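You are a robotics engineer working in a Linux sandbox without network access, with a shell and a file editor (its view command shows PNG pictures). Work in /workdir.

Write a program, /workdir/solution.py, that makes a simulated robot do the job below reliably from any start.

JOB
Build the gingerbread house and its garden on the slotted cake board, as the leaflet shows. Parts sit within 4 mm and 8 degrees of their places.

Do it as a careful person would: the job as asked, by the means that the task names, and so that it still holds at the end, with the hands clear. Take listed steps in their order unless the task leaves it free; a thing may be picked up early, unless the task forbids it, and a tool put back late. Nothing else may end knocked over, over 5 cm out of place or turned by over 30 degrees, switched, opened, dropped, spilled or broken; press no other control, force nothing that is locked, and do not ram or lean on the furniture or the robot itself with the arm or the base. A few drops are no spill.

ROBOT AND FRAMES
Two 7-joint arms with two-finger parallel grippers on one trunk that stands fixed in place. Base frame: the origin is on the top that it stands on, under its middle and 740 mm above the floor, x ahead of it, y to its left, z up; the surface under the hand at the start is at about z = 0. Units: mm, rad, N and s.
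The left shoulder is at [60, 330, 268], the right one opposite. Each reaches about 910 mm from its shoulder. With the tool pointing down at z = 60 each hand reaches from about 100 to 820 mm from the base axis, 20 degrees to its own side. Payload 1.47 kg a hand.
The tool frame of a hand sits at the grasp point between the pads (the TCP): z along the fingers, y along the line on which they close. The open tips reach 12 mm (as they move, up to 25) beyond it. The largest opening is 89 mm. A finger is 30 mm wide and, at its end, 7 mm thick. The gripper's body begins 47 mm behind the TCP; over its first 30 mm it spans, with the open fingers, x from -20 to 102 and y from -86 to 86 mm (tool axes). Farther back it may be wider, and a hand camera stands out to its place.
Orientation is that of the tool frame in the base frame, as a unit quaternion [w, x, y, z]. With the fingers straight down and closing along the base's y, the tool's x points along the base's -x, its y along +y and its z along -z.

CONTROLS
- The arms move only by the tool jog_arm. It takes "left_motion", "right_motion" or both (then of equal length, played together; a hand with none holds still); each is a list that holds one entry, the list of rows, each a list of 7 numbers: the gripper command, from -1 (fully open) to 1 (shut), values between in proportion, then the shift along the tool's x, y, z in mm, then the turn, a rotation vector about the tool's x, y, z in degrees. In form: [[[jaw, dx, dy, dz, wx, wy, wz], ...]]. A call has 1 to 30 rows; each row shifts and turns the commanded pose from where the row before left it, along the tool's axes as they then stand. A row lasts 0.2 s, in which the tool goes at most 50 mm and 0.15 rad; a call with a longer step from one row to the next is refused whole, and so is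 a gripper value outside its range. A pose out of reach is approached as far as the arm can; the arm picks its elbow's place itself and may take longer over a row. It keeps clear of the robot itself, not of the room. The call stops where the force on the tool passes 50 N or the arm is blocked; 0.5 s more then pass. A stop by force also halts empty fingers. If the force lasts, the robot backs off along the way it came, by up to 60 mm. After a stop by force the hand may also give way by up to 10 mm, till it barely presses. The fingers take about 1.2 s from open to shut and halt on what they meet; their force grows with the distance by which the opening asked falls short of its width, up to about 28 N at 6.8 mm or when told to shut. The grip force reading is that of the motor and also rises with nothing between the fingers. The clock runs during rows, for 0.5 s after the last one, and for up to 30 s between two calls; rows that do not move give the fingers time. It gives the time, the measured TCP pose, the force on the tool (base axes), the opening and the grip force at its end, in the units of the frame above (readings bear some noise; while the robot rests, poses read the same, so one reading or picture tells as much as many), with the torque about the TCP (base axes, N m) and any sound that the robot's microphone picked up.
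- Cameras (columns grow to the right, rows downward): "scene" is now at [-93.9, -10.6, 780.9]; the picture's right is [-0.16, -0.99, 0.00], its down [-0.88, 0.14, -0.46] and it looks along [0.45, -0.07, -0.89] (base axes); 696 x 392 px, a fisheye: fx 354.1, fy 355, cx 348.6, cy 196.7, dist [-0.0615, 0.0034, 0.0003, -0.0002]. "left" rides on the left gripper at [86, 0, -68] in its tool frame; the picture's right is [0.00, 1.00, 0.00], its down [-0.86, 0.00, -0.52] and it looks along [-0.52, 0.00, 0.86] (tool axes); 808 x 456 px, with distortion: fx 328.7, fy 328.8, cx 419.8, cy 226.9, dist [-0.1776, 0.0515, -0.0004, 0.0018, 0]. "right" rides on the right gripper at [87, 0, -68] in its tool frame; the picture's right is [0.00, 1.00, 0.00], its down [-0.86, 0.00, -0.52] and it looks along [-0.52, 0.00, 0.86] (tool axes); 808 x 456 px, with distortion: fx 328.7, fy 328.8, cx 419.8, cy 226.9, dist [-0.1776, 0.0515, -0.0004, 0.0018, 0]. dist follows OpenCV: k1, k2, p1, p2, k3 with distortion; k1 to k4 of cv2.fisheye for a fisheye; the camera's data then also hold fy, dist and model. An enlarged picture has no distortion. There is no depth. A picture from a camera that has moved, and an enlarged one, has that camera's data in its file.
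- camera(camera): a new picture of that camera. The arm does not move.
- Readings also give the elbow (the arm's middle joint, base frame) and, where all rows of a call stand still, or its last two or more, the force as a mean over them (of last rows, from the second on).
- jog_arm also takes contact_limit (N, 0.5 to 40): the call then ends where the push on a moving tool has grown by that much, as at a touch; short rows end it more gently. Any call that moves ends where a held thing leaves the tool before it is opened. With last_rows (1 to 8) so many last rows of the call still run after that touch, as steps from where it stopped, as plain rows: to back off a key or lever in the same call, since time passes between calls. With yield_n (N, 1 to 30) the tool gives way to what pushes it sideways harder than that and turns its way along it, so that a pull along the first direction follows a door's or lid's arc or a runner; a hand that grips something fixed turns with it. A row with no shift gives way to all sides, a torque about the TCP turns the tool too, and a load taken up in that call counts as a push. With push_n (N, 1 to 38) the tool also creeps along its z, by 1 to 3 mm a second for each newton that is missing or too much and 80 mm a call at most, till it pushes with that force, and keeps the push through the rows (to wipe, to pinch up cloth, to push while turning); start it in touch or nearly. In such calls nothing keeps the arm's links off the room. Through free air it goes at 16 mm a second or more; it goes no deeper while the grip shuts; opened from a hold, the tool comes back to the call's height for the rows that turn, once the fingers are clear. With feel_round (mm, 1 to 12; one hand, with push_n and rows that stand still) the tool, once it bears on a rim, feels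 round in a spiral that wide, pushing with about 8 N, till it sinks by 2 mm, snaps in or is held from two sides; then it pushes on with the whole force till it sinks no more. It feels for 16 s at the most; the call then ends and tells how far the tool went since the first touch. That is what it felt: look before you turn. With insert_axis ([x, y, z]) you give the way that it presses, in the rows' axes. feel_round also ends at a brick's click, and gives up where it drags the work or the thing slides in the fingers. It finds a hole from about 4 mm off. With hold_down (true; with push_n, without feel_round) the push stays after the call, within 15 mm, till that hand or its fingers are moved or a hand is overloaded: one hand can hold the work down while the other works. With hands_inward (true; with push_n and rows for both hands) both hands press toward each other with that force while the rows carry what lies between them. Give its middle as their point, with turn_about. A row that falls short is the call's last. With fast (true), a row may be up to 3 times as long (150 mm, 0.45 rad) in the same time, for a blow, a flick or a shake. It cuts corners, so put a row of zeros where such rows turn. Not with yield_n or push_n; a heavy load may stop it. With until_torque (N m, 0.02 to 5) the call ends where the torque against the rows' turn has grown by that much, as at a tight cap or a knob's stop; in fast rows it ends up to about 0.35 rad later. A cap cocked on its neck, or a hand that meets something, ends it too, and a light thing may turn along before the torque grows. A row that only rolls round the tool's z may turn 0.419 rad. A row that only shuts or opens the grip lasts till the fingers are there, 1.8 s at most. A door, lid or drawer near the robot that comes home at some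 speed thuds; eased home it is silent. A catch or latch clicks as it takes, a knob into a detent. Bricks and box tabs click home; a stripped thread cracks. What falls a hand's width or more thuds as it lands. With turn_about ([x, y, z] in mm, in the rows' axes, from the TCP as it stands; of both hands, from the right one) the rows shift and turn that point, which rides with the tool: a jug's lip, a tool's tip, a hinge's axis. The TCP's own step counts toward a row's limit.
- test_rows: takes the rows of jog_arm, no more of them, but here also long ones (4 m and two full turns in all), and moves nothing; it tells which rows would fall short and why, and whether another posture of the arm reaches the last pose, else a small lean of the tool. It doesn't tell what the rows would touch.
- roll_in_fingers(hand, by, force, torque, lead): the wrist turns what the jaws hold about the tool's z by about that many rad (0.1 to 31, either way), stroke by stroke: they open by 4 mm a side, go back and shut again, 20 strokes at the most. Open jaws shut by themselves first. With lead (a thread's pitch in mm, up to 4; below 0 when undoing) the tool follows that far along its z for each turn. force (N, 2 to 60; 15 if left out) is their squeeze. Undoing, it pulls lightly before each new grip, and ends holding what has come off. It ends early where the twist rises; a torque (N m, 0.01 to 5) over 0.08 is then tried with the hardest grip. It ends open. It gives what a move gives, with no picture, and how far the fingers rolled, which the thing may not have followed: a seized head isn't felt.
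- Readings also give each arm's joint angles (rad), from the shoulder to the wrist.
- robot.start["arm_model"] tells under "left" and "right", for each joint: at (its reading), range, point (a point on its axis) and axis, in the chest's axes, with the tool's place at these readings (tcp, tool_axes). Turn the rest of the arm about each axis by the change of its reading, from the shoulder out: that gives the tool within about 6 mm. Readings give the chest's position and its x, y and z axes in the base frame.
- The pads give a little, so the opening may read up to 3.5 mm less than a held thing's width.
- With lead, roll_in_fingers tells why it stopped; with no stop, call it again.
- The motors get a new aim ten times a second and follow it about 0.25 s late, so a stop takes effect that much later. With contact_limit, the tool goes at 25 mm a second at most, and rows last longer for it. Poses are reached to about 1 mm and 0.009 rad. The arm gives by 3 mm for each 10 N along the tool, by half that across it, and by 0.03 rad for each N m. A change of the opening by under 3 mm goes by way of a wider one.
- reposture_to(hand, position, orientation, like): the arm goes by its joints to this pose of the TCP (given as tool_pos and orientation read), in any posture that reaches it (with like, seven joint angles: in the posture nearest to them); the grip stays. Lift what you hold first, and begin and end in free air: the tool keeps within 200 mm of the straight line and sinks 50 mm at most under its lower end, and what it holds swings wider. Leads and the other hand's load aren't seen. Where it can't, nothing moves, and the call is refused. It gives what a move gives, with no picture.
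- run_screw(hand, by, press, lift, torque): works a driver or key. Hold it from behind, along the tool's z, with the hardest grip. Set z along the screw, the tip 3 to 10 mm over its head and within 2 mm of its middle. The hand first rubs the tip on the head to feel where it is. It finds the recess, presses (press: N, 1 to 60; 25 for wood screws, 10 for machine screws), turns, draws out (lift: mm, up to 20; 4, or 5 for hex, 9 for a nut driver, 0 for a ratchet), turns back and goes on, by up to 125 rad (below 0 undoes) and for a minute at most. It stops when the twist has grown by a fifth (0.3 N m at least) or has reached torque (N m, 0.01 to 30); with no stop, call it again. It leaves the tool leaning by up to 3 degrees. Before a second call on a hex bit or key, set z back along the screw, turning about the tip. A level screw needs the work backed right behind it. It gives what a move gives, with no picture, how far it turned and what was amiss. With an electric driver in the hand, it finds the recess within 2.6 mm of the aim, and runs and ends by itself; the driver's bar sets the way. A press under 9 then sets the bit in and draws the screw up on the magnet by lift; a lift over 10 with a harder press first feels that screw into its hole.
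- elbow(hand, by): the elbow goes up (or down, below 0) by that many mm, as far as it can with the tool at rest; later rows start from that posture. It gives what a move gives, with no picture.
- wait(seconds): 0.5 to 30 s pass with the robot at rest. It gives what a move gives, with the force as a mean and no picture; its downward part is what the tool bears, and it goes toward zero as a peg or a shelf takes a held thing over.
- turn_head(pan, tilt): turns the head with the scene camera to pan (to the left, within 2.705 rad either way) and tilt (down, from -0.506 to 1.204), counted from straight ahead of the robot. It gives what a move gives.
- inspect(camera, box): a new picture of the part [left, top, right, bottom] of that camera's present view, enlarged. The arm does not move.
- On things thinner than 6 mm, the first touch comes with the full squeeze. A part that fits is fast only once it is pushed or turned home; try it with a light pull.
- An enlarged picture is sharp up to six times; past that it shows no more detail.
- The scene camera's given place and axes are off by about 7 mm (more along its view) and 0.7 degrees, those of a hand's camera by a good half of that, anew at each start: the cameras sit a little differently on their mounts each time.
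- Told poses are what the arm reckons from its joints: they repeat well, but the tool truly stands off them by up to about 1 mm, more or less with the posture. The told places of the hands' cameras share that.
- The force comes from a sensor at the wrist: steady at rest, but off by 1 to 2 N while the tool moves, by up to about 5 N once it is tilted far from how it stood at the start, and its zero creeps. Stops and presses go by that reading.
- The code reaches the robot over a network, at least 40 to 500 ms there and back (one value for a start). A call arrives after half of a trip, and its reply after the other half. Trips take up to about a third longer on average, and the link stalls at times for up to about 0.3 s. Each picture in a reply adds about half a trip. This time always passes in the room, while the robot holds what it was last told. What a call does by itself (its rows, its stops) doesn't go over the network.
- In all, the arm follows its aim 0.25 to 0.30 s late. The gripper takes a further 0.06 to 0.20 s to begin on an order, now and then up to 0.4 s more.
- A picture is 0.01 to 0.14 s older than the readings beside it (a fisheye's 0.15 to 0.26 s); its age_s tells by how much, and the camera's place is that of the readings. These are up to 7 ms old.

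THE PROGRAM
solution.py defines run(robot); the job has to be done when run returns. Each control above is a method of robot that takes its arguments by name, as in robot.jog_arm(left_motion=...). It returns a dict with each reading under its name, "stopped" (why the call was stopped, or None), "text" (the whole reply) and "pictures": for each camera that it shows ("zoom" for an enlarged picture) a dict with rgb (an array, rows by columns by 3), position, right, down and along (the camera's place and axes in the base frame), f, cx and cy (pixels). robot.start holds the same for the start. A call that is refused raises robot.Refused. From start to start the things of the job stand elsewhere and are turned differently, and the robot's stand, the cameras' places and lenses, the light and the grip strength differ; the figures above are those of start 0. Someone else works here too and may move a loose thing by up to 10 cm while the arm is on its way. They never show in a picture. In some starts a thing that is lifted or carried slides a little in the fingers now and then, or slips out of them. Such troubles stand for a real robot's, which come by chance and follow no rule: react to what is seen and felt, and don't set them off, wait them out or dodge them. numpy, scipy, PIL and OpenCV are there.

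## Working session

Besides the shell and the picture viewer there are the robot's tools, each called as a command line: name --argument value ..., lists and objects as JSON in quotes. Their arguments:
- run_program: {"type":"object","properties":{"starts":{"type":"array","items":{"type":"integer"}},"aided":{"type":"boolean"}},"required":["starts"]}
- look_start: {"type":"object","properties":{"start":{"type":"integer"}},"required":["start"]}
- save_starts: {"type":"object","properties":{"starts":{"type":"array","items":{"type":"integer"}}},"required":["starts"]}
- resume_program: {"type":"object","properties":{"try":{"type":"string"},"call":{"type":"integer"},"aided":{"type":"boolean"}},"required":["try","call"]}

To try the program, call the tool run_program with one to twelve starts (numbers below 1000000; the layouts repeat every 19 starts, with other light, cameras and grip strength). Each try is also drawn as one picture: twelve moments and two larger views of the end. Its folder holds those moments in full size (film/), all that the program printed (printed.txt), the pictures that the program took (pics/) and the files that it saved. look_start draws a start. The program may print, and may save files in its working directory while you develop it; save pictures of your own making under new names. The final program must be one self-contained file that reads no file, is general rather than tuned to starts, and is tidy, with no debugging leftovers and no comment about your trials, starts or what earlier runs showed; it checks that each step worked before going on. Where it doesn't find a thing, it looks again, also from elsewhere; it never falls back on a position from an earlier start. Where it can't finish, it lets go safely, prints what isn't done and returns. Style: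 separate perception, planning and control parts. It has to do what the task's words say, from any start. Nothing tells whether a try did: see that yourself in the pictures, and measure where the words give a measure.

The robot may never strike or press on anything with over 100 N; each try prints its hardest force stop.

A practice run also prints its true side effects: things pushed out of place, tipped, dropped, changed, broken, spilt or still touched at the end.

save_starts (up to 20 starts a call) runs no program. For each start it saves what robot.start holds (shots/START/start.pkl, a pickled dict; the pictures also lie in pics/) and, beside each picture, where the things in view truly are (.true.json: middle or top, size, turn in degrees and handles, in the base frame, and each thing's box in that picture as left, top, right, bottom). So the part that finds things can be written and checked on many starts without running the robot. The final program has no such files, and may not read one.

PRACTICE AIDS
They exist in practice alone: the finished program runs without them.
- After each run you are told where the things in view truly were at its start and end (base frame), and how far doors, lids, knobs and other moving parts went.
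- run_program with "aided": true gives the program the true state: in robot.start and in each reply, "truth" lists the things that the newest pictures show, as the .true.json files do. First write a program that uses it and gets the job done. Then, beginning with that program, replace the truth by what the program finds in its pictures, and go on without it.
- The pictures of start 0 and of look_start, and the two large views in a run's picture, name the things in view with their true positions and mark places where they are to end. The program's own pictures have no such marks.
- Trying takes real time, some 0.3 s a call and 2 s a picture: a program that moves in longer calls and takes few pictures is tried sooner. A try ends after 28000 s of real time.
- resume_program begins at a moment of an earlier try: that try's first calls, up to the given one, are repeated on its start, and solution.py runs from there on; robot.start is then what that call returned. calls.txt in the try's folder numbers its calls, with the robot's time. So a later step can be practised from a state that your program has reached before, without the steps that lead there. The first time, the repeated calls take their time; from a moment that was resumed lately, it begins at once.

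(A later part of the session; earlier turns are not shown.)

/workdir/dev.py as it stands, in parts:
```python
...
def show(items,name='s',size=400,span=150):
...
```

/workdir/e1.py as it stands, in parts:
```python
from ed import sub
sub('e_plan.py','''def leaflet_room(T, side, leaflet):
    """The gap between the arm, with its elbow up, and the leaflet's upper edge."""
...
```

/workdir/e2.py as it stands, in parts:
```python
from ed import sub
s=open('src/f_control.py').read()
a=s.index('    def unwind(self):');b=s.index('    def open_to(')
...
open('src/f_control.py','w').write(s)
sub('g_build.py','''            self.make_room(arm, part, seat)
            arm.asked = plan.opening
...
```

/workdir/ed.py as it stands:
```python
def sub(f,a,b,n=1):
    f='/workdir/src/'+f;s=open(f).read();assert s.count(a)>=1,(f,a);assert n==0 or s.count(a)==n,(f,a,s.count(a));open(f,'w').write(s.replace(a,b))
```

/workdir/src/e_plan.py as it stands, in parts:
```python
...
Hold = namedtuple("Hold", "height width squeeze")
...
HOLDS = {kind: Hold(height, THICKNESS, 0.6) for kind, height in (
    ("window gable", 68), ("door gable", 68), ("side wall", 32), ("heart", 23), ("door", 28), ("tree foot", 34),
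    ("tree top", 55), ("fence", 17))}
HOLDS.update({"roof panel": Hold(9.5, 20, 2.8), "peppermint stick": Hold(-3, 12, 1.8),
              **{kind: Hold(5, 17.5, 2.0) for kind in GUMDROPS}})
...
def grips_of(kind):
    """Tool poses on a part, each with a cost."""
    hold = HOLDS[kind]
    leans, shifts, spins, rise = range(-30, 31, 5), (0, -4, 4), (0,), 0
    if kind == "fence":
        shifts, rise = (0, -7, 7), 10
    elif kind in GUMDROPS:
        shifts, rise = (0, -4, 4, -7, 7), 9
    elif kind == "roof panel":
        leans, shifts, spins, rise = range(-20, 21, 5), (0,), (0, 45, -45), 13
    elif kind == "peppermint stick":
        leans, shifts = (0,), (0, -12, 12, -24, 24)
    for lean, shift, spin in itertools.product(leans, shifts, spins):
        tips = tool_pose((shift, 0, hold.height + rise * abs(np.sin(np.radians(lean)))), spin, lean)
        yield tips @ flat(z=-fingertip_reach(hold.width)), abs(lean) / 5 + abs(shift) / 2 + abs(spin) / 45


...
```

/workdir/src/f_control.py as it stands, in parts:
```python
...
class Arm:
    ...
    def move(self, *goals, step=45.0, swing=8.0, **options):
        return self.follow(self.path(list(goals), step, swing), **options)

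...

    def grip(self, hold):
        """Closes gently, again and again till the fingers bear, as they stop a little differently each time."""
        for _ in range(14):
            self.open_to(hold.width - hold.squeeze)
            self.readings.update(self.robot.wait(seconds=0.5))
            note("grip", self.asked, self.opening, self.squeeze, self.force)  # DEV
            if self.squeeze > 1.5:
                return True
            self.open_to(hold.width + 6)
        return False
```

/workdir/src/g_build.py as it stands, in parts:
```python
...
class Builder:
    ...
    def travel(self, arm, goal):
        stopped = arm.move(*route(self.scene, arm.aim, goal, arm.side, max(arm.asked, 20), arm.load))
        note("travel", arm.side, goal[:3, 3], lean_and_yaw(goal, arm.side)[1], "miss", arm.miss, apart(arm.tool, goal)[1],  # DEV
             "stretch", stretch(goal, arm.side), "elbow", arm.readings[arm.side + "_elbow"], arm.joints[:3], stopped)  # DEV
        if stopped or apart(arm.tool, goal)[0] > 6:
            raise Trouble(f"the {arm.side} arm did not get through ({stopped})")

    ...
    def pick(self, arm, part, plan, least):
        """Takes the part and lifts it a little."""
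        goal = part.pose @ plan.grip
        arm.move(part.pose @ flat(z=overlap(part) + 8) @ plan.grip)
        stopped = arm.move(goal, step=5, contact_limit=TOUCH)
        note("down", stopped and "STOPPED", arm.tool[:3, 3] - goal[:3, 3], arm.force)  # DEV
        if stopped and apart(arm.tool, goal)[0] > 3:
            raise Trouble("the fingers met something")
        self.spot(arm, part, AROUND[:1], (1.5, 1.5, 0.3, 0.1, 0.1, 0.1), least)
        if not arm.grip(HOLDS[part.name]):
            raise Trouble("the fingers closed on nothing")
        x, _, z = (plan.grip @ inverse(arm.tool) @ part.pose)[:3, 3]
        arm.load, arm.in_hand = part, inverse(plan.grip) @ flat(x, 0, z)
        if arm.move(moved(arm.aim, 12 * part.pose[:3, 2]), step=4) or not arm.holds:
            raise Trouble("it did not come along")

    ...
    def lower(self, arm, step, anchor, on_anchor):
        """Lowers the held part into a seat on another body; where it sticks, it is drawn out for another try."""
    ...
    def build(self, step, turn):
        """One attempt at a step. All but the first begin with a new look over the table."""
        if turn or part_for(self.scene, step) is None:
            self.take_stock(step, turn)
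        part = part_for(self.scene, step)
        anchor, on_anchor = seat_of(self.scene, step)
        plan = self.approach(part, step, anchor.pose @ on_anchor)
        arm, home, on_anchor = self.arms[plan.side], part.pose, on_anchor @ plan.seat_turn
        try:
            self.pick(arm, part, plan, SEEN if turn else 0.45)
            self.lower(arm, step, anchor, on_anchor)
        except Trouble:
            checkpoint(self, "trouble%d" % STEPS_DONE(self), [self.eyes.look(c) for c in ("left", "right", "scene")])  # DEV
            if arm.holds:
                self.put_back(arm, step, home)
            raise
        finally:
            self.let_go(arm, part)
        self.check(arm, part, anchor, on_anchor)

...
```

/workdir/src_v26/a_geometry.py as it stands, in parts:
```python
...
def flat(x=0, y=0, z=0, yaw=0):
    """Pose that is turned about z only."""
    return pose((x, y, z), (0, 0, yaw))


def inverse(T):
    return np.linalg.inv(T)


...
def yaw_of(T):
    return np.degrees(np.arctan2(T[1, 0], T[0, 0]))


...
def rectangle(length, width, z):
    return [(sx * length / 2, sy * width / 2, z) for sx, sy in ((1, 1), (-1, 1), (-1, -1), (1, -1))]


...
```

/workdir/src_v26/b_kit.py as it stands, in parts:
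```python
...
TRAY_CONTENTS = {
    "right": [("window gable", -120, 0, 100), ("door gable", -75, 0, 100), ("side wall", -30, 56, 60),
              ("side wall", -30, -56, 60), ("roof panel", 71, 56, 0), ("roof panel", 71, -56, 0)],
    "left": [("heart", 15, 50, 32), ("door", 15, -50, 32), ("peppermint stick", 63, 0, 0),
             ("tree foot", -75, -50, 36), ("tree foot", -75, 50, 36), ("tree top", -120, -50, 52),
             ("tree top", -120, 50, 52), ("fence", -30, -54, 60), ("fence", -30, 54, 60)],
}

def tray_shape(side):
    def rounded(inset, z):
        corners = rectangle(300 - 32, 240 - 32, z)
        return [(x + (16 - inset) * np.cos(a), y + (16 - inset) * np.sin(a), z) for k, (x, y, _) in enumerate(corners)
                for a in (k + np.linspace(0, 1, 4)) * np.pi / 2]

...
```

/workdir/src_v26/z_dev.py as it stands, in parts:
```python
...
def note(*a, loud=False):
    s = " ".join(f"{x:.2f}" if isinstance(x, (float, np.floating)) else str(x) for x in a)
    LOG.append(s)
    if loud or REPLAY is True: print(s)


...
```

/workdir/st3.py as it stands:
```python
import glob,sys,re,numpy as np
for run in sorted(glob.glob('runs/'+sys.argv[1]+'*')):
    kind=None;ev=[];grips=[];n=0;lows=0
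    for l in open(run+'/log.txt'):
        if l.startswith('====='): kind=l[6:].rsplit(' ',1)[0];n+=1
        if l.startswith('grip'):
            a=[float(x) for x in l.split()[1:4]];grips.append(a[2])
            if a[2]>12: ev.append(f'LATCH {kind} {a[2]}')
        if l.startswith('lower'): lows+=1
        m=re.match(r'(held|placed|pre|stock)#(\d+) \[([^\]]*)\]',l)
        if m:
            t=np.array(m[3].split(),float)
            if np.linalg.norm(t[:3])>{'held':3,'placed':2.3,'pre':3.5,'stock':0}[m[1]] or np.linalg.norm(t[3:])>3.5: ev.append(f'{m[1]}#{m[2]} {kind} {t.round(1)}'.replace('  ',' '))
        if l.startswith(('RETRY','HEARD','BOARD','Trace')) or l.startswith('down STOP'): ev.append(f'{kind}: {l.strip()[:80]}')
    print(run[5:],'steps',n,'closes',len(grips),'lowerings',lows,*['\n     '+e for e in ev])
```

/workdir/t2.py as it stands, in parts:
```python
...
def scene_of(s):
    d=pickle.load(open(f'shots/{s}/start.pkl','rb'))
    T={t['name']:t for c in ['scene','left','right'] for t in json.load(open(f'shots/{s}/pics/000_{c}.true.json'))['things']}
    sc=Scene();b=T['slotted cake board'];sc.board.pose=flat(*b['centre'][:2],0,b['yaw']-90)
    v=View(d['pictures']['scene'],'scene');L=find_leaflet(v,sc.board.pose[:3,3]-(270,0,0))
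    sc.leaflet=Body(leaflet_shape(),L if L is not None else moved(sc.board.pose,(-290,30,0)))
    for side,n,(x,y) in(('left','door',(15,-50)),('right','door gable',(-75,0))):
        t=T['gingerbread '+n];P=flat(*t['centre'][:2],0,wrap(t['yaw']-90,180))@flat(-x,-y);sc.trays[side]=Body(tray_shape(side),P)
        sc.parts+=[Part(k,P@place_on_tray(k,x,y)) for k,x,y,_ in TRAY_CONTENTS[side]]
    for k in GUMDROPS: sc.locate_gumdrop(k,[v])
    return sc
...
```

View /workdir/v/s.png

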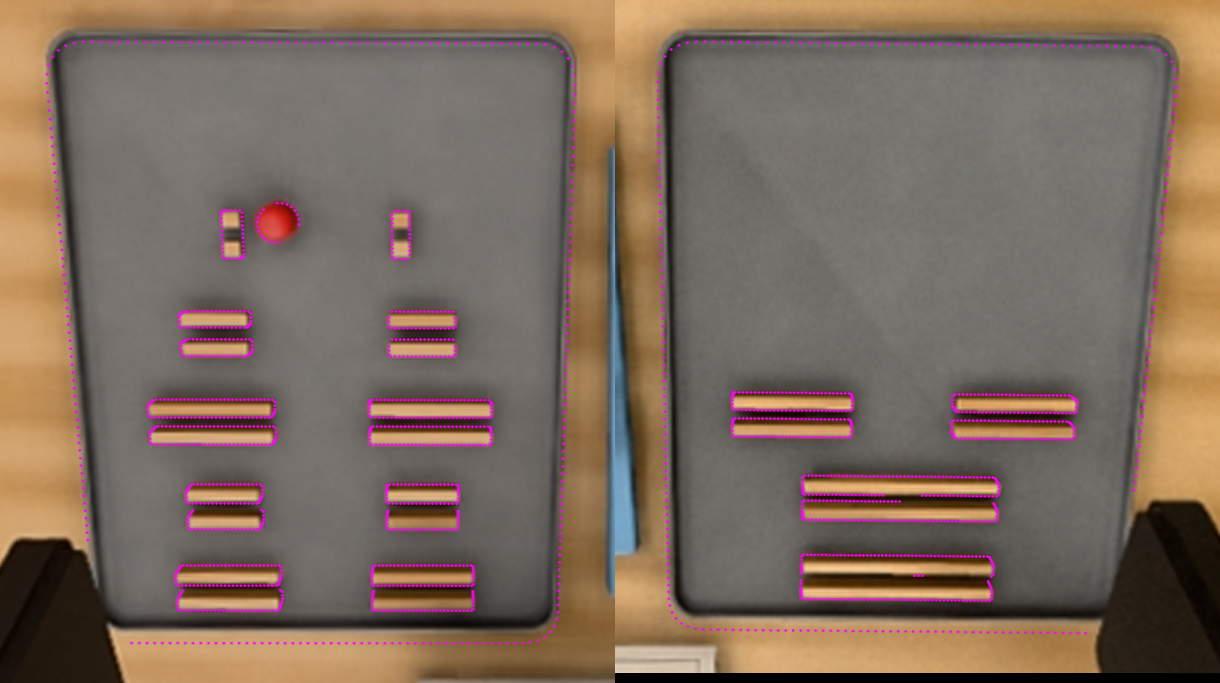

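```bash
cd /workdir && cat > e3.py <<'EOF'
from ed import sub
sub('b_kit.py','''    "right": [("window gable", -120, 0, 100), ("door gable", -75, 0, 100), ("side wall", -30, 56, 60),
              ("side wall", -30, -56, 60), ("roof panel", 71, 56, 0), ("roof panel", 71, -56, 0)],
    "left": [("heart", 15, 50, 32), ("door", 15, -50, 32), ("peppermint stick", 63, 0, 0),
             ("tree foot", -75, -50, 36), ("tree foot", -75, 50, 36), ("tree top", -120, -50, 52),
             ("tree top", -120, 50, 52), ("fence", -30, -54, 60), ("fence", -30, 54, 60)],
''','''    "right": [("window gable", -125, 0, 100), ("door gable", -80, 0, 100), ("side wall", -35, 56, 60),
              ("side wall", -35, -56, 60), ("roof panel", 66, 56, 0), ("roof panel", 66, -56, 0)],
    "left": [("heart", 10, 50, 32), ("door", 10, -50, 32), ("peppermint stick", 58, 0, 0),
             ("tree foot", -80, -50, 36), ("tree foot", -80, 50, 36), ("tree top", -125, -50, 52),
             ("tree top", -125, 50, 52), ("fence", -35, -54, 60), ("fence", -35, 54, 60)],
''')
sub('b_kit.py','rectangle(300 - 32, 240 - 32, z)','rectangle(298 - 32, 238 - 32, z)')
sub('e_plan.py','"roof panel": Hold(9.5, 20, 2.8)','"roof panel": Hold(8, 20, 2.8)')
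sub('e_plan.py','''    leans, shifts, spins, rise = range(-30, 31, 5), (0, -4, 4), (0,), 0
''','''    leans, shifts, spins, rise = range(-30, 31, 5), (0, -4, 4), (0,), 0
    per_degree = 0.6 if kind == "roof panel" else 0.2  # leaning fingers cover less of the knob
''')
sub('e_plan.py','abs(lean) / 5 + abs(shift) / 2','abs(lean) * per_degree + abs(shift) / 2')
sub('g_build.py','''        if not arm.grip(HOLDS[part.name]):
''','''        arm.centre_on(part.pose @ plan.grip)
        if not arm.grip(HOLDS[part.name]):
''')
sub('f_control.py','''    def grip(self, hold):''','''    def centre_on(self, goal):
        """Makes up for a miss along the line on which the fingers close, so that both touch at once."""
        for _ in range(3):
            aside = (inverse(self.tool) @ goal)[1, 3]
            note("aside", aside)  # DEV
            if abs(aside) > 0.4:
                self.move(self.aim @ flat(y=0.8 * aside))

    def grip(self, hold):''')
sub('g_build.py','''            self.lower(arm, step, anchor, on_anchor)
        except Trouble:
            checkpoint''','''            if step.kind == "roof panel":  # it is carried level, so that it would land with its knob up
                seat = anchor.pose @ on_anchor
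                self.travel(arm, flat(*seat[:3, 3] + (0, 0, 65), yaw_of(seat)) @ plan.grip)
            self.lower(arm, step, anchor, on_anchor)
        except Trouble:
            checkpoint''')
EOF
python3 e3.py && sed -i "s/(15,-50)/(10,-50)/; s/(-75,0)/(-80,0)/" t2.py && python3 build.py && (python3 t2.py 0 & python3 t2.py 1; wait) | cut -c1-220
```

```text
1  - - 2s
3  2s
5  - 2s
7  - - 1s
9  2s
11  |yellow r l5 c31 r587 L89 s6.2 p100.0 2s
13  2s
15  2s
17  2s
0  2s
2  - 1s
4  - 1s
6  2s
8  2s
10  |tree t l l5 c8 r614 L82 s4.3 p66.9 |green  l l25 c20 r608 L81 s3.6 p100.0 2s
12  2s
14  |red gu l l0 c15 r632 L27 s7.1 p45.3 2s
16  2s
18  2s
```

run_program --starts '[225,224,222,219,217,223,210,212,214,216]' --aided true

```text
start 225: the program ran to its end; ended at 733 s after 511 calls; force stops 0; side effects: none; picture: runs/033_start225/film.png
truly, at the start (base frame, mm): slotted cake board middle [514.0, 16.0, 12.0], turned 95.0 degrees; gingerbread door gable middle [431.0, -273.0, 56.0], turned 91.0 degrees; gingerbread window gable middle [386.0, -274.0, 56.0], turned 91.0 degrees; gingerbread side wall middle [477.0, -328.0, 34.0], turned 91.0 degrees; gingerbread roof panel middle [578.0, -327.0, 15.0], turned 91.0 degrees; gingerbread tree foot middle [435.0, 255.0, 35.0], turned 90.0 degrees; gingerbread tree top middle [390.0, 255.0, 43.0], turned 90.0 degrees; gingerbread fence middle [480.0, 251.0, 23.0], turned 90.0 degrees; gingerbread side wall middle [475.0, -216.0, 34.0], turned 91.0 degrees; gingerbread roof panel middle [576.0, -215.0, 15.0], turned 91.0 degrees; gingerbread tree foot middle [435.0, 355.0, 35.0], turned 90.0 degrees; gingerbread tree top middle [390.0, 355.0, 43.0], turned 90.0 degrees; gingerbread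 fence middle [480.0, 359.0, 23.0], turned 90.0 degrees; gingerbread door middle [525.0, 255.0, 28.0], turned 90.0 degrees; gingerbread heart middle [525.0, 355.0, 27.0], turned 90.0 degrees; peppermint stick middle [573.0, 305.0, 17.0], turned 1.0 degrees
truly, at the end (base frame, mm): slotted cake board middle [514.0, 16.0, 12.0], turned 95.0 degrees; gingerbread door gable middle [511.0, 16.0, 64.0], turned 95.0 degrees; gingerbread window gable middle [418.0, 8.0, 64.0], turned 95.0 degrees; gingerbread roof panel middle [468.0, -27.0, 101.0], turned 95.0 degrees; gingerbread tree foot middle [508.0, -93.0, 43.0], turned 95.0 degrees; gingerbread tree top middle [508.0, -92.0, 63.0], turned -175.0 degrees; gingerbread fence middle [617.0, -69.0, 31.0], turned 95.0 degrees; gingerbread side wall middle [469.0, -39.0, 42.0], turned 5.0 degrees; gingerbread roof panel middle [461.0, 52.0, 101.0], turned 95.0 degrees; gingerbread tree foot middle [526.0, 125.0, 43.0], turned -86.0 degrees; gingerbread tree top middle [526.0, 125.0, 63.0], turned 4.0 degrees; gingerbread fence middle [603.0, 118.0, 31.0], turned -85.0 degrees; gingerbread door middle [539.0, 44.0, 36.0], turned -151.0 degrees; gingerbread heart middle [563.0, -50.0, 35.0], turned -86.0 degrees; peppermint stick middle [465.0, 12.0, 126.0], turned -85.0 degrees; red gumdrop middle [579.0, -5.0, 22.0], turned 8.0 degrees
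The house and its garden are built.

start 224: the program ran to its end; ended at 674 s after 494 calls; force stops 0; side effects: none; picture: runs/033_start224/film.png
truly, at the start (base frame, mm): slotted cake board middle [508.0, 12.0, 12.0], turned 86.0 degrees; gingerbread door gable middle [417.0, -274.0, 56.0], turned 87.0 degrees; gingerbread window gable middle [372.0, -272.0, 56.0], turned 87.0 degrees; gingerbread side wall middle [459.0, -333.0, 34.0], turned 87.0 degrees; gingerbread roof panel middle [560.0, -337.0, 15.0], turned 87.0 degrees; gingerbread tree foot middle [435.0, 255.0, 35.0], turned 90.0 degrees; gingerbread tree top middle [390.0, 255.0, 43.0], turned 90.0 degrees; gingerbread fence middle [480.0, 251.0, 23.0], turned 90.0 degrees; gingerbread side wall middle [464.0, -221.0, 34.0], turned 87.0 degrees; gingerbread roof panel middle [565.0, -225.0, 15.0], turned 87.0 degrees; gingerbread tree foot middle [435.0, 355.0, 35.0], turned 90.0 degrees; gingerbread tree top middle [390.0, 355.0, 43.0], turned 90.0 degrees; gingerbread fence middle [480.0, 359.0, 23.0], turned 90.0 degrees; gingerbread door middle [525.0, 255.0, 28.0], turned 90.0 degrees; gingerbread heart middle [525.0, 355.0, 27.0], turned 90.0 degrees; peppermint stick middle [573.0, 305.0, 17.0], turned 180.0 degrees
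truly, at the end (base frame, mm): slotted cake board middle [508.0, 12.0, 12.0], turned 86.0 degrees; gingerbread door gable middle [504.0, 13.0, 64.0], turned 86.0 degrees; gingerbread window gable middle [411.0, 19.0, 64.0], turned 86.0 degrees; gingerbread roof panel middle [456.0, -24.0, 101.0], turned 86.0 degrees; gingerbread tree foot middle [485.0, -94.0, 43.0], turned 86.0 degrees; gingerbread tree top middle [485.0, -94.0, 63.0], turned 177.0 degrees; gingerbread fence middle [597.0, -88.0, 31.0], turned 86.0 degrees; gingerbread side wall middle [453.0, -36.0, 42.0], turned -4.0 degrees; gingerbread roof panel middle [461.0, 55.0, 101.0], turned 86.0 degrees; gingerbread tree foot middle [535.0, 119.0, 43.0], turned -94.0 degrees; gingerbread tree top middle [536.0, 118.0, 63.0], turned -4.0 degrees; gingerbread fence middle [610.0, 99.0, 31.0], turned -94.0 degrees; gingerbread door middle [536.0, 35.0, 36.0], turned -159.0 degrees; gingerbread heart middle [545.0, -61.0, 35.0], turned -94.0 degrees; peppermint stick middle [458.0, 16.0, 126.0], turned 86.0 degrees; red gumdrop middle [569.0, -19.0, 22.0], turned 93.0 degrees
The house and its garden are built.

start 222: the program ran to its end; ended at 680 s after 503 calls; force stops 0; side effects: none; picture: runs/033_start222/film.png
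truly, at the start (base frame, mm): slotted cake board middle [493.0, 10.0, 12.0], turned 87.0 degrees; gingerbread door gable middle [430.0, -274.0, 56.0], turned 89.0 degrees; gingerbread window gable middle [385.0, -274.0, 56.0], turned 89.0 degrees; gingerbread side wall middle [474.0, -331.0, 34.0], turned 89.0 degrees; gingerbread roof panel middle [575.0, -332.0, 15.0], turned 89.0 degrees; gingerbread tree foot middle [443.0, 246.0, 35.0], turned 90.0 degrees; gingerbread tree top middle [398.0, 246.0, 43.0], turned 90.0 degrees; gingerbread fence middle [488.0, 241.0, 23.0], turned 90.0 degrees; gingerbread side wall middle [476.0, -219.0, 34.0], turned 89.0 degrees; gingerbread roof panel middle [577.0, -220.0, 15.0], turned 89.0 degrees; gingerbread tree foot middle [443.0, 346.0, 35.0], turned 90.0 degrees; gingerbread tree top middle [398.0, 346.0, 43.0], turned 90.0 degrees; gingerbread fence middle [488.0, 349.0, 23.0], turned 90.0 degrees; gingerbread door middle [533.0, 245.0, 28.0], turned 90.0 degrees; gingerbread heart middle [533.0, 345.0, 27.0], turned 90.0 degrees; peppermint stick middle [581.0, 295.0, 17.0], turned 0.0 degrees
truly, at the end (base frame, mm): slotted cake board middle [493.0, 10.0, 12.0], turned 87.0 degrees; gingerbread door gable middle [490.0, 11.0, 64.0], turned 88.0 degrees; gingerbread window gable middle [397.0, 15.0, 64.0], turned 88.0 degrees; gingerbread roof panel middle [442.0, -27.0, 101.0], turned 88.0 degrees; gingerbread tree foot middle [474.0, -97.0, 43.0], turned 87.0 degrees; gingerbread tree top middle [473.0, -96.0, 63.0], turned 178.0 degrees; gingerbread fence middle [585.0, -88.0, 31.0], turned 87.0 degrees; gingerbread side wall middle [442.0, -39.0, 42.0], turned -2.0 degrees; gingerbread roof panel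 middle [446.0, 52.0, 101.0], turned 88.0 degrees; gingerbread tree foot middle [518.0, 117.0, 43.0], turned -93.0 degrees; gingerbread tree top middle [518.0, 117.0, 63.0], turned -3.0 degrees; gingerbread fence middle [593.0, 100.0, 31.0], turned -92.0 degrees; gingerbread door middle [520.0, 34.0, 36.0], turned -158.0 degrees; gingerbread heart middle [533.0, -62.0, 35.0], turned -92.0 degrees; peppermint stick middle [442.0, 13.0, 126.0], turned -92.0 degrees; red gumdrop middle [555.0, -19.0, 22.0], turned 54.0 degrees
The house and its garden are built.

start 219: the program ran to its end; ended at 734 s after 541 calls; force stops 0; side effects: none; picture: runs/033_start219/film.png
truly, at the start (base frame, mm): slotted cake board middle [580.0, -25.0, 12.0], turned 91.0 degrees; gingerbread door gable middle [481.0, -304.0, 56.0], turned 90.0 degrees; gingerbread window gable middle [436.0, -304.0, 56.0], turned 90.0 degrees; gingerbread side wall middle [526.0, -360.0, 34.0], turned 90.0 degrees; gingerbread roof panel middle [627.0, -359.0, 15.0], turned 90.0 degrees; gingerbread tree foot middle [485.0, 205.0, 35.0], turned 90.0 degrees; gingerbread tree top middle [440.0, 205.0, 43.0], turned 90.0 degrees; gingerbread fence middle [530.0, 201.0, 23.0], turned 90.0 degrees; gingerbread side wall middle [526.0, -248.0, 34.0], turned 90.0 degrees; gingerbread roof panel middle [627.0, -247.0, 15.0], turned 90.0 degrees; gingerbread tree foot middle [485.0, 305.0, 35.0], turned 90.0 degrees; gingerbread tree top middle [440.0, 305.0, 43.0], turned 90.0 degrees; gingerbread fence middle [530.0, 309.0, 23.0], turned 90.0 degrees; gingerbread door middle [575.0, 205.0, 28.0], turned 90.0 degrees; gingerbread heart middle [575.0, 305.0, 27.0], turned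 90.0 degrees; peppermint stick middle [623.0, 255.0, 17.0], turned 0.0 degrees
truly, at the end (base frame, mm): slotted cake board middle [580.0, -25.0, 12.0], turned 91.0 degrees; gingerbread door gable middle [576.0, -25.0, 64.0], turned 91.0 degrees; gingerbread window gable middle [483.0, -27.0, 64.0], turned 91.0 degrees; gingerbread roof panel middle [531.0, -65.0, 101.0], turned 91.0 degrees; gingerbread tree foot middle [567.0, -133.0, 43.0], turned 91.0 degrees; gingerbread tree top middle [567.0, -132.0, 63.0], turned -178.0 degrees; gingerbread fence middle [678.0, -117.0, 31.0], turned -89.0 degrees; gingerbread side wall middle [531.0, -77.0, 42.0], turned 2.0 degrees; gingerbread roof panel middle [529.0, 14.0, 101.0], turned 91.0 degrees; gingerbread tree foot middle [597.0, 83.0, 43.0], turned 91.0 degrees; gingerbread tree top middle [598.0, 83.0, 63.0], turned -178.0 degrees; gingerbread fence middle [673.0, 71.0, 31.0], turned 91.0 degrees; gingerbread door middle [605.0, 1.0, 36.0], turned -153.0 degrees; gingerbread heart middle [624.0, -94.0, 35.0], turned 91.0 degrees; peppermint stick middle [530.0, -26.0, 126.0], turned -89.0 degrees; red gumdrop middle [643.0, -49.0, 22.0], turned -16.0 degrees
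RETRY the right arm did not get through (stopped in row 10 (right hand): the held thing left the tool; the commanded pose is now the measured one)
The house and its garden are built.

start 217: the program ran to its end; ended at 637 s after 487 calls; force stops 0; side effects: none; picture: runs/033_start217/film.png
truly, at the start (base frame, mm): slotted cake board middle [535.0, -90.0, 12.0], turned 90.0 degrees; gingerbread door gable middle [481.0, -386.0, 56.0], turned 88.0 degrees; gingerbread window gable middle [436.0, -385.0, 56.0], turned 88.0 degrees; gingerbread side wall middle [524.0, -444.0, 34.0], turned 88.0 degrees; gingerbread roof panel middle [625.0, -447.0, 15.0], turned 88.0 degrees; gingerbread tree foot middle [485.0, 155.0, 35.0], turned 90.0 degrees; gingerbread tree top middle [440.0, 155.0, 43.0], turned 90.0 degrees; gingerbread fence middle [530.0, 151.0, 23.0], turned 90.0 degrees; gingerbread side wall middle [528.0, -332.0, 34.0], turned 88.0 degrees; gingerbread roof panel middle [628.0, -335.0, 15.0], turned 88.0 degrees; gingerbread tree foot middle [485.0, 255.0, 35.0], turned 90.0 degrees; gingerbread tree top middle [440.0, 255.0, 43.0], turned 90.0 degrees; gingerbread fence middle [530.0, 259.0, 23.0], turned 90.0 degrees; gingerbread door middle [575.0, 155.0, 28.0], turned 90.0 degrees; gingerbread heart middle [575.0, 255.0, 27.0], turned 90.0 degrees; peppermint stick middle [623.0, 205.0, 17.0], turned 0.0 degrees
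truly, at the end (base frame, mm): slotted cake board middle [535.0, -90.0, 12.0], turned 90.0 degrees; gingerbread door gable middle [532.0, -90.0, 64.0], turned -90.0 degrees; gingerbread window gable middle [438.0, -90.0, 64.0], turned -90.0 degrees; gingerbread roof panel middle [486.0, -130.0, 101.0], turned 90.0 degrees; gingerbread tree foot middle [520.0, -198.0, 43.0], turned 90.0 degrees; gingerbread tree top middle [520.0, -198.0, 63.0], turned -180.0 degrees; gingerbread fence middle [631.0, -184.0, 31.0], turned 90.0 degrees; gingerbread side wall middle [485.0, -142.0, 42.0], turned 0.0 degrees; gingerbread roof panel middle [485.0, -50.0, 101.0], turned 90.0 degrees; gingerbread tree foot middle [555.0, 18.0, 43.0], turned 90.0 degrees; gingerbread tree top middle [555.0, 17.0, 63.0], turned 179.0 degrees; gingerbread fence middle [631.0, 4.0, 31.0], turned 90.0 degrees; gingerbread door middle [561.0, -65.0, 36.0], turned -155.0 degrees; gingerbread heart middle [578.0, -160.0, 35.0], turned 90.0 degrees; peppermint stick middle [485.0, -90.0, 126.0], turned -90.0 degrees; red gumdrop middle [598.0, -116.0, 22.0], turned -41.0 degrees
The house and its garden are built.

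start 223: the program ran to its end; ended at 678 s after 513 calls; force stops 0; side effects: none; picture: runs/033_start223/film.png
truly, at the start (base frame, mm): slotted cake board middle [568.0, -52.0, 12.0], turned 90.0 degrees; gingerbread door gable middle [485.0, -335.0, 56.0], turned 90.0 degrees; gingerbread window gable middle [440.0, -335.0, 56.0], turned 90.0 degrees; gingerbread side wall middle [530.0, -391.0, 34.0], turned 90.0 degrees; gingerbread roof panel middle [631.0, -391.0, 15.0], turned 90.0 degrees; gingerbread tree foot middle [485.0, 205.0, 35.0], turned 90.0 degrees; gingerbread tree top middle [440.0, 205.0, 43.0], turned 90.0 degrees; gingerbread fence middle [530.0, 201.0, 23.0], turned 90.0 degrees; gingerbread side wall middle [530.0, -279.0, 34.0], turned 90.0 degrees; gingerbread roof panel middle [631.0, -279.0, 15.0], turned 90.0 degrees; gingerbread tree foot middle [485.0, 305.0, 35.0], turned 90.0 degrees; gingerbread tree top middle [440.0, 305.0, 43.0], turned 90.0 degrees; gingerbread fence middle [530.0, 309.0, 23.0], turned 90.0 degrees; gingerbread door middle [575.0, 205.0, 28.0], turned 90.0 degrees; gingerbread heart middle [575.0, 305.0, 27.0], turned 90.0 degrees; peppermint stick middle [623.0, 255.0, 17.0], turned 1.0 degrees
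truly, at the end (base frame, mm): slotted cake board middle [569.0, -52.0, 12.0], turned 90.0 degrees; gingerbread door gable middle [565.0, -52.0, 64.0], turned -90.0 degrees; gingerbread window gable middle [472.0, -52.0, 64.0], turned -90.0 degrees; gingerbread roof panel middle [519.0, -92.0, 101.0], turned 90.0 degrees; gingerbread tree foot middle [554.0, -160.0, 43.0], turned 90.0 degrees; gingerbread tree top middle [553.0, -159.0, 63.0], turned -179.0 degrees; gingerbread fence middle [665.0, -146.0, 31.0], turned 90.0 degrees; gingerbread side wall middle [518.0, -104.0, 42.0], turned 0.0 degrees; gingerbread roof panel middle [518.0, -12.0, 101.0], turned 90.0 degrees; gingerbread tree foot middle [589.0, 56.0, 43.0], turned 90.0 degrees; gingerbread tree top middle [589.0, 56.0, 63.0], turned 179.0 degrees; gingerbread fence middle [664.0, 42.0, 31.0], turned 90.0 degrees; gingerbread door middle [595.0, -27.0, 36.0], turned -155.0 degrees; gingerbread heart middle [612.0, -122.0, 35.0], turned 91.0 degrees; peppermint stick middle [520.0, -52.0, 126.0], turned 90.0 degrees; red gumdrop middle [631.0, -78.0, 22.0], turned -6.0 degrees
RETRY it slipped out
The house and its garden are built.

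start 210: the program ran to its end; ended at 1108 s after 721 calls; force stops 0; side effects: none; picture: runs/033_start210/film.png
truly, at the start (base frame, mm): slotted cake board middle [535.0, -40.0, 12.0], turned 90.0 degrees; gingerbread door gable middle [472.0, -338.0, 56.0], turned 94.0 degrees; gingerbread window gable middle [427.0, -340.0, 56.0], turned 94.0 degrees; gingerbread side wall middle [521.0, -391.0, 34.0], turned 94.0 degrees; gingerbread roof panel middle [621.0, -384.0, 15.0], turned 94.0 degrees; gingerbread tree foot middle [476.0, 199.0, 35.0], turned 93.0 degrees; gingerbread tree top middle [431.0, 197.0, 43.0], turned 93.0 degrees; gingerbread fence middle [521.0, 198.0, 23.0], turned 93.0 degrees; gingerbread side wall middle [514.0, -279.0, 34.0], turned 94.0 degrees; gingerbread roof panel middle [615.0, -273.0, 15.0], turned 94.0 degrees; gingerbread tree foot middle [470.0, 299.0, 35.0], turned 93.0 degrees; gingerbread tree top middle [425.0, 296.0, 43.0], turned 93.0 degrees; gingerbread fence middle [515.0, 306.0, 23.0], turned 93.0 degrees; gingerbread door middle [566.0, 205.0, 28.0], turned 93.0 degrees; gingerbread heart middle [560.0, 305.0, 27.0], turned 93.0 degrees; peppermint stick middle [611.0, 258.0, 17.0], turned 3.0 degrees
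truly, at the end (base frame, mm): slotted cake board middle [535.0, -40.0, 12.0], turned 90.0 degrees; gingerbread door gable middle [532.0, -40.0, 64.0], turned -90.0 degrees; gingerbread window gable middle [439.0, -40.0, 64.0], turned -90.0 degrees; gingerbread roof panel middle [486.0, -80.0, 101.0], turned 90.0 degrees; gingerbread tree foot middle [520.0, -148.0, 43.0], turned 90.0 degrees; gingerbread tree top middle [521.0, -148.0, 63.0], turned -179.0 degrees; gingerbread fence middle [631.0, -134.0, 31.0], turned 90.0 degrees; gingerbread side wall middle [486.0, -91.0, 42.0], turned 0.0 degrees; gingerbread roof panel middle [484.0, 0.0, 101.0], turned 90.0 degrees; gingerbread tree foot middle [555.0, 68.0, 43.0], turned 90.0 degrees; gingerbread tree top middle [556.0, 68.0, 63.0], turned 180.0 degrees; gingerbread fence middle [631.0, 54.0, 31.0], turned 90.0 degrees; gingerbread door middle [561.0, -15.0, 36.0], turned -155.0 degrees; gingerbread heart middle [578.0, -110.0, 35.0], turned 90.0 degrees; peppermint stick middle [486.0, -40.0, 126.0], turned -90.0 degrees; red gumdrop middle [598.0, -66.0, 22.0], turned 40.0 degrees
RETRY the fingers closed on nothing
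RETRY the fingers closed on nothing
RETRY the fingers closed on nothing
RETRY the fingers closed on nothing
Stopped at the yellow gumdrop: the fingers closed on nothing. Not done: yellow gumdrop, purple gumdrop.

start 212: the program ran to its end; ended at 750 s after 580 calls; force stops 0; side effects: none; picture: runs/033_start212/film.png
truly, at the start (base frame, mm): slotted cake board middle [549.0, -7.0, 12.0], turned 91.0 degrees; gingerbread door gable middle [485.0, -285.0, 56.0], turned 90.0 degrees; gingerbread window gable middle [440.0, -285.0, 56.0], turned 90.0 degrees; gingerbread side wall middle [530.0, -341.0, 34.0], turned 90.0 degrees; gingerbread roof panel middle [631.0, -341.0, 15.0], turned 90.0 degrees; gingerbread tree foot middle [485.0, 255.0, 35.0], turned 90.0 degrees; gingerbread tree top middle [440.0, 255.0, 43.0], turned 90.0 degrees; gingerbread fence middle [530.0, 251.0, 23.0], turned 90.0 degrees; gingerbread side wall middle [530.0, -229.0, 34.0], turned 90.0 degrees; gingerbread roof panel middle [631.0, -229.0, 15.0], turned 90.0 degrees; gingerbread tree foot middle [485.0, 355.0, 35.0], turned 90.0 degrees; gingerbread tree top middle [440.0, 355.0, 43.0], turned 90.0 degrees; gingerbread fence middle [530.0, 359.0, 23.0], turned 90.0 degrees; gingerbread door middle [575.0, 255.0, 28.0], turned 90.0 degrees; gingerbread heart middle [575.0, 355.0, 27.0], turned 90.0 degrees; peppermint stick middle [623.0, 305.0, 17.0], turned 0.0 degrees
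truly, at the end (base frame, mm): slotted cake board middle [549.0, -7.0, 12.0], turned 91.0 degrees; gingerbread door gable middle [546.0, -7.0, 64.0], turned 91.0 degrees; gingerbread window gable middle [452.0, -8.0, 64.0], turned 91.0 degrees; gingerbread roof panel middle [500.0, -47.0, 101.0], turned 91.0 degrees; gingerbread tree foot middle [536.0, -114.0, 43.0], turned 91.0 degrees; gingerbread tree top middle [536.0, -114.0, 63.0], turned -178.0 degrees; gingerbread fence middle [647.0, -100.0, 31.0], turned 91.0 degrees; gingerbread side wall middle [500.0, -59.0, 42.0], turned 1.0 degrees; gingerbread roof panel middle [498.0, 32.0, 101.0], turned 91.0 degrees; gingerbread tree foot middle [568.0, 102.0, 43.0], turned -89.0 degrees; gingerbread tree top middle [568.0, 102.0, 63.0], turned 1.0 degrees; gingerbread fence middle [644.0, 89.0, 31.0], turned -89.0 degrees; gingerbread door middle [575.0, 19.0, 36.0], turned -154.0 degrees; gingerbread heart middle [593.0, -76.0, 35.0], turned -89.0 degrees; peppermint stick middle [501.0, -7.0, 126.0], turned -89.0 degrees; red gumdrop middle [612.0, -32.0, 22.0], turned 4.0 degrees
RETRY it is not where it was
RETRY it was not seen in the hand
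RETRY it does not sit in its place
The house and its garden are built.

start 214: the program ran to its end; ended at 790 s after 491 calls; force stops 0; side effects: none; picture: runs/033_start214/film.png
truly, at the start (base frame, mm): slotted cake board middle [539.0, -49.0, 12.0], turned 89.0 degrees; gingerbread door gable middle [471.0, -340.0, 56.0], turned 91.0 degrees; gingerbread window gable middle [426.0, -341.0, 56.0], turned 91.0 degrees; gingerbread side wall middle [517.0, -395.0, 34.0], turned 91.0 degrees; gingerbread roof panel middle [618.0, -394.0, 15.0], turned 91.0 degrees; gingerbread tree foot middle [485.0, 205.0, 35.0], turned 90.0 degrees; gingerbread tree top middle [440.0, 205.0, 43.0], turned 90.0 degrees; gingerbread fence middle [530.0, 201.0, 23.0], turned 90.0 degrees; gingerbread side wall middle [515.0, -283.0, 34.0], turned 91.0 degrees; gingerbread roof panel middle [616.0, -282.0, 15.0], turned 91.0 degrees; gingerbread tree foot middle [485.0, 305.0, 35.0], turned 90.0 degrees; gingerbread tree top middle [440.0, 305.0, 43.0], turned 90.0 degrees; gingerbread fence middle [530.0, 309.0, 23.0], turned 90.0 degrees; gingerbread door middle [575.0, 205.0, 28.0], turned 90.0 degrees; gingerbread heart middle [575.0, 305.0, 27.0], turned 90.0 degrees; peppermint stick middle [623.0, 255.0, 17.0], turned 1.0 degrees
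truly, at the end (base frame, mm): slotted cake board middle [539.0, -49.0, 12.0], turned 89.0 degrees; gingerbread door gable middle [536.0, -49.0, 64.0], turned -91.0 degrees; gingerbread window gable middle [442.0, -47.0, 64.0], turned -91.0 degrees; gingerbread roof panel middle [489.0, -88.0, 101.0], turned 89.0 degrees; gingerbread tree foot middle [522.0, -156.0, 43.0], turned 89.0 degrees; gingerbread tree top middle [522.0, -156.0, 63.0], turned 180.0 degrees; gingerbread fence middle [633.0, -144.0, 31.0], turned 89.0 degrees; gingerbread side wall middle [488.0, -99.0, 42.0], turned -1.0 degrees; gingerbread roof panel middle [489.0, -8.0, 101.0], turned 89.0 degrees; gingerbread tree foot middle [561.0, 59.0, 43.0], turned 89.0 degrees; gingerbread tree top middle [561.0, 59.0, 63.0], turned 178.0 degrees; gingerbread fence middle [637.0, 44.0, 31.0], turned 89.0 degrees; gingerbread door middle [566.0, -24.0, 36.0], turned -156.0 degrees; gingerbread heart middle [581.0, -120.0, 35.0], turned 89.0 degrees; peppermint stick middle [489.0, -48.0, 126.0], turned 89.0 degrees; red gumdrop middle [602.0, -75.0, 22.0], turned 141.0 degrees
The house and its garden are built.

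start 216: the program ran to its end; ended at 1154 s after 665 calls; force stops 0; side effects: none; picture: runs/033_start216/film.png
truly, at the start (base frame, mm): slotted cake board middle [560.0, -36.0, 12.0], turned 86.0 degrees; gingerbread door gable middle [493.0, -339.0, 56.0], turned 91.0 degrees; gingerbread window gable middle [448.0, -340.0, 56.0], turned 91.0 degrees; gingerbread side wall middle [539.0, -394.0, 34.0], turned 91.0 degrees; gingerbread roof panel middle [640.0, -391.0, 15.0], turned 91.0 degrees; gingerbread tree foot middle [483.0, 210.0, 35.0], turned 88.0 degrees; gingerbread tree top middle [438.0, 211.0, 43.0], turned 88.0 degrees; gingerbread fence middle [528.0, 204.0, 23.0], turned 88.0 degrees; gingerbread side wall middle [536.0, -282.0, 34.0], turned 91.0 degrees; gingerbread roof panel middle [637.0, -279.0, 15.0], turned 91.0 degrees; gingerbread tree foot middle [487.0, 310.0, 35.0], turned 88.0 degrees; gingerbread tree top middle [442.0, 311.0, 43.0], turned 88.0 degrees; gingerbread fence middle [532.0, 312.0, 23.0], turned 88.0 degrees; gingerbread door middle [573.0, 206.0, 28.0], turned 88.0 degrees; gingerbread heart middle [577.0, 306.0, 27.0], turned 88.0 degrees; peppermint stick middle [623.0, 254.0, 17.0], turned -2.0 degrees
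truly, at the end (base frame, mm): slotted cake board middle [560.0, -36.0, 12.0], turned 86.0 degrees; gingerbread door gable middle [557.0, -35.0, 64.0], turned -94.0 degrees; gingerbread window gable middle [464.0, -29.0, 64.0], turned -94.0 degrees; gingerbread roof panel middle [507.0, -72.0, 101.0], turned 86.0 degrees; gingerbread tree foot middle [537.0, -142.0, 43.0], turned 86.0 degrees; gingerbread tree top middle [537.0, -142.0, 63.0], turned 176.0 degrees; gingerbread fence middle [649.0, -136.0, 31.0], turned 86.0 degrees; gingerbread side wall middle [507.0, -84.0, 42.0], turned -4.0 degrees; gingerbread roof panel middle [513.0, 8.0, 101.0], turned 86.0 degrees; gingerbread tree foot middle [588.0, 71.0, 43.0], turned 86.0 degrees; gingerbread tree top middle [588.0, 70.0, 63.0], turned 175.0 degrees; gingerbread fence middle [663.0, 51.0, 31.0], turned 86.0 degrees; gingerbread door middle [588.0, -13.0, 36.0], turned -159.0 degrees; gingerbread heart middle [598.0, -109.0, 35.0], turned 86.0 degrees; peppermint stick middle [509.0, -32.0, 126.0], turned 86.0 degrees; red gumdrop middle [622.0, -66.0, 22.0], turned -174.0 degrees
RETRY the fingers closed on nothing
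RETRY it did not come along
RETRY it did not come along
RETRY it did not come along
Stopped at the yellow gumdrop: it did not come along. Not done: yellow gumdrop, purple gumdrop.
```

```bash
cd /workdir; python3 st3.py 033 | cut -c1-130; for r in 210 216; do echo "## $r"; grep "^gumdrop yellow" runs/033_start$r/log.txt; awk -v pat="yellow gumdrop" '/^=====/{on=($0~pat)} on' runs/033_start$r/log.txt | grep -v "^fits\|^elbow\|^aside" | cut -c1-140 | head -16; done
```

```text
033_start210 steps 18 closes 93 lowerings 17 
     yellow gumdrop: RETRY the fingers closed on nothing 
     yellow gumdrop: RETRY the fingers closed on nothing 
     yellow gumdrop: RETRY the fingers closed on nothing 
     yellow gumdrop: RETRY the fingers closed on nothing
033_start212 steps 19 closes 27 lowerings 23 
     roof panel: RETRY it is not where it was 
     stock#37 roof panel [ -15.1 -80.7  0.4  0.6  -3.1 -175.8] 
     held#51 tree foot [-0.2 -0.1 8.1 -0.3 0.3 -0.2] 
     held#65 tree top [ 0.  0.5 -5.7 -0.1 -1.2 0.6] 
     tree top: RETRY it was not seen in the hand 
     stock#67 tree top [ 6.1 1. -3.2 0.3 0.7 1.4] 
     placed#97 green gumdrop [-0.2 0.2 2.4 1.5 6.6 0. ] 
     green gumdrop: RETRY it does not sit in its place 
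     held#101 green gumdrop [-2.  0.5 1.7 0.  4.1 0. ] 
     placed#103 green gumdrop [ 0. -0.3 2.7 -1.4 2.5 0. ] 
     placed#113 purple gumdrop [-0.4 -0.6 3. -2.7 4.2 0. ]
033_start214 steps 19 closes 29 lowerings 19 
     held#24 heart [-1.6 -1.5 2.2 -0.3 1.4 0.1] 
     held#93 purple gumdrop [ 0.9 -0.6 -2.4 -0.1 -3.9 -0. ]
033_start216 steps 18 closes 72 lowerings 17 
     LATCH side wall 17.7 
     yellow gumdrop: RETRY the fingers closed on nothing 
     yellow gumdrop: RETRY it did not come along 
     yellow gumdrop: RETRY it did not come along 
     yellow gumdrop: RETRY it did not come along
033_start217 steps 19 closes 25 lowerings 19
033_start219 steps 19 closes 31 lowerings 21 
     roof panel: RETRY the right arm did not get through (stopped in row 10 (right hand): the hel 
     stock#34 roof panel [-3.440e+01 8.820e+01 -1.301e+02 1.060e+01 1.000e-01 -1.788e+02] 
     held#43 roof panel [ 0.4 -0.5 -5.1 -0.9 0.2 0.6] 
     held#74 fence [-1.2 0.3 0.9 0.  5. -0.1] 
     placed#102 purple gumdrop [-0.1 -0.4 1.1 -2.3 4.2 0. ]
033_start222 steps 19 closes 29 lowerings 20 
     held#39 roof panel [-0.2 -3.2 -0. -0.8 0. -0.5] 
     LATCH tree top 19.4 
     held#69 fence [ 0.2 -0.6 6.9 -0.6 0.3 0. ]
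033_start223 steps 19 closes 26 lowerings 20 
     side wall: RETRY it slipped out 
     stock#20 side wall [ 4.6 -1.9 -1.2 -1.2 -0.1 -0.4] 
     held#23 side wall [-4.4 0.8 0.3 0.1 0.7 0.1] 
     held#24 side wall [-4.3 -0.2 -3.5 0.1 5.6 0.1] 
     held#28 heart [ 1.  0.9 -3.2 0.2 -0.1 -0. ] 
     held#94 yellow gumdrop [-1. -0. -0.  0.  3.7 0. ] 
     held#99 purple gumdrop [-1.1 -0.1 -0.8 -0.  4.1 0. ] 
     placed#100 purple gumdrop [-0.1 -0.6 1. -1.8 3.  0. ]
033_start224 steps 19 closes 27 lowerings 19 
     LATCH fence 19.7
033_start225 steps 19 closes 34 lowerings 19 
     LATCH fence 19.1
## 210
gumdrop yellow gumdrop [751. 165.] 1.27 3.00
gumdrop yellow gumdrop [751. 165.] 1.21 3.00
gumdrop yellow gumdrop [748. 165.] 1.29 3.00
gumdrop yellow gumdrop [748. 165.] 1.21 3.00
gumdrop yellow gumdrop [751. 168.] 1.27 3.00
===== yellow gumdrop 687.00
plan left grip [ 4.27  0.   30.77  0.   10.    0.  ] open 35.50 cost 6.66
travel right [ 632.42 -262.7   301.77] -270.00 miss [0.48 0.6  0.33] 0.17 stretch 566.22 elbow [205.9, -319.1, 526.8] [ 0.12  0.34 -0.13] No
travel left [747.24 167.04  80.77] 165.00 miss [ 0.16 -0.74 -0.47] 0.32 stretch 590.15 elbow [312.9, 286.0, 419.0] [0.14 0.86 0.13] None
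  guess 0.91 [750.64 165.32  10.02] 165.00
pre#86 [ 0.53  0.79  0.02  0.    0.   -0.  ] agree [(0.91, 40)] 
down None [-0.21  0.18  0.61] [ 0.1  0.6 -0.3]
  guess 0.92 [750.88 165.6   10.09] 165.00
pre#87 [-0.16 -0.33  0.07  0.    0.    0.  ] agree [(0.92, 46)] 
grip 15.50 15.60 0.40 [ 0.3  0.8 -0.4]
grip 15.50 16.10 0.20 [ 0.1  0.6 -0.3]
grip 15.50 16.10 0.00 [ 0.2  0.5 -0.4]
grip 15.50 16.10 0.00 [0.1 0.3 0. ]
grip 15.50 16.10 0.00 [0.  0.5 0. ]
grip 15.50 16.10 0.10 [ 0.3  0.3 -0.3]
grip 15.50 16.10 0.10 [ 0.2  0.1 -0.3]
## 216
gumdrop yellow gumdrop [703. 288.] 1.25 3.00
gumdrop yellow gumdrop [706. 291.] 1.24 3.00
gumdrop yellow gumdrop [700. 294.] 0.98 2.00
gumdrop yellow gumdrop [706. 291.] 1.30 3.00
gumdrop yellow gumdrop [703. 291.] 1.23 3.00
===== yellow gumdrop 776.40
plan left grip [19.29  0.   30.79  0.   30.    0.  ] open 35.50 cost 12.31
travel right [ 656.52 -265.13  301.77] -270.00 miss [0.38 0.63 0.63] 0.30 stretch 587.49 elbow [231.0, -307.0, 510.0] [ 0.22  0.45 -0.29] No
travel left [682.82 292.11  85.07] 180.00 miss [ 0.38 -1.41  1.03] 0.35 stretch 434.93 elbow [242.0, 329.0, 504.0] [-0.01  0.48  0.03] None
  guess 0.79 [702.36 291.93  14.28] 180.00
pre#86 [-0.24  0.18  0.   -0.   -0.   -0.  ] agree [(0.79, 13)] 
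down None [0.53 0.27 0.83] [-0.1 -0.5  0.3]
  guess 0.82 [702.56 291.92  14.28] 180.00
pre#87 [-0.2   0.01 -0.   -0.    0.    0.  ] agree [(0.82, 16)] 
grip 15.50 15.70 0.00 [ 0.  -0.6  0. ]
grip 15.50 15.70 0.20 [ 0.  -0.5  0.4]
grip 15.50 15.70 0.10 [ 0.  -0.3  0.2]
grip 15.50 15.70 0.10 [-0.2 -0.5  0.3]
grip 15.50 15.70 0.00 [-0.1 -0.3  0.5]
grip 15.50 15.70 0.00 [ 0.2 -0.6  0.7]
grip 15.50 16.00 0.70 [ 0.2 -0.6  0.7]
```

```bash
cd /workdir && python3 - <<'EOF'
import glob,numpy as np
for run in sorted(glob.glob('/workdir/runs/033*')):
    o='';
    for l in open(run+'/log.txt'):
        if l.startswith('====='): k=l.split()[1]; g='gumdrop' in l; o+=('\n    '+k[:3]) if g else ''
        if l.startswith('plan') and g: o+=' L'+l.replace('[',' ').split()[7]
        if l.startswith('grip 15.5'):
            a=l.split(); o+=f' {a[2][:-1]}/{a[3][:-1]}'
    print(run[-8:],'\n'.join(x[:130] for x in o.split('\n')))
EOF
python3 -c "
from dev import *
show([('033_start210',86),('033_start210',87),('033_start216',86),('033_start216',87),('033_start216',82),('033_start210',82)],size=400,span=60)"
```

```text
start210 
    red L-0. 16.8/4.1
    gre L-10. 17.2/3.4
    yel L10. 15.6/0.4 16.1/0.2 16.1/0.0 16.1/0.0 16.1/0.0 16.1/0.1 16.1/0.1 16.1/0.2 16.1/0.1 16.1/0.0 16.1/0.1 16.1/0.2 16.1/0.1 
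start212 
    red L-5. 16.8/5.8
    gre L-10. 16.8/3.2 L-5. 17.2/3.5
    yel L5. 16.8/3.4
    pur L-0. 16.8/5.8
start214 
    red L-0. 16.8/4.4
    gre L-15. 16.8/1.7
    yel L10. 16.8/3.0
    pur L5. 17.2/2.1
start216 
    red L-0. 17.1/3.0
    gre L-0. 17.1/3.7
    yel L30. 15.7/0.0 15.7/0.2 15.7/0.1 15.7/0.1 15.7/0.0 15.7/0.0 16.0/0.7 16.0/0.0 16.0/0.0 16.0/0.2 15.1/0.6 15.7/0.5 15.7/0.3 
start217 
    red L-0. 16.7/2.4
    gre L-5. 17.1/2.9
    yel L10. 16.7/2.3
    pur L5. 16.7/3.2
start219 
    red L-0. 16.7/4.1
    gre L-25. 16.4/2.2
    yel L10. 16.7/3.9
    pur L5. 16.7/2.8
start222 
    red L-5. 16.6/3.8
    gre L-10. 17.0/3.9
    yel L-25. 15.9/0.9 15.9/1.0 15.9/2.1
    pur L-5. 16.6/3.3
start223 
    red L-0. 17.2/3.7
    gre L-0. 16.8/2.5
    yel L10. 16.8/2.8
    pur L10. 17.2/2.9
start224 
    red L-5. 16.8/3.1
    gre L-5. 16.8/4.0
    yel L-0. 16.8/3.9
    pur L-0. 16.8/3.1
start225 
    red L-30. 29.6/0.9 16.0/0.4 16.0/0.2 16.0/0.0 16.0/0.0 16.0/0.0 16.0/0.1 16.0/0.0 16.0/0.0 16.0/0.0 16.0/0.0 16.0/0.0 15.7/1.7
    gre L-5. 16.8/3.3
    yel L-0. 16.8/3.5
    pur L-5. 17.3/3.1
```

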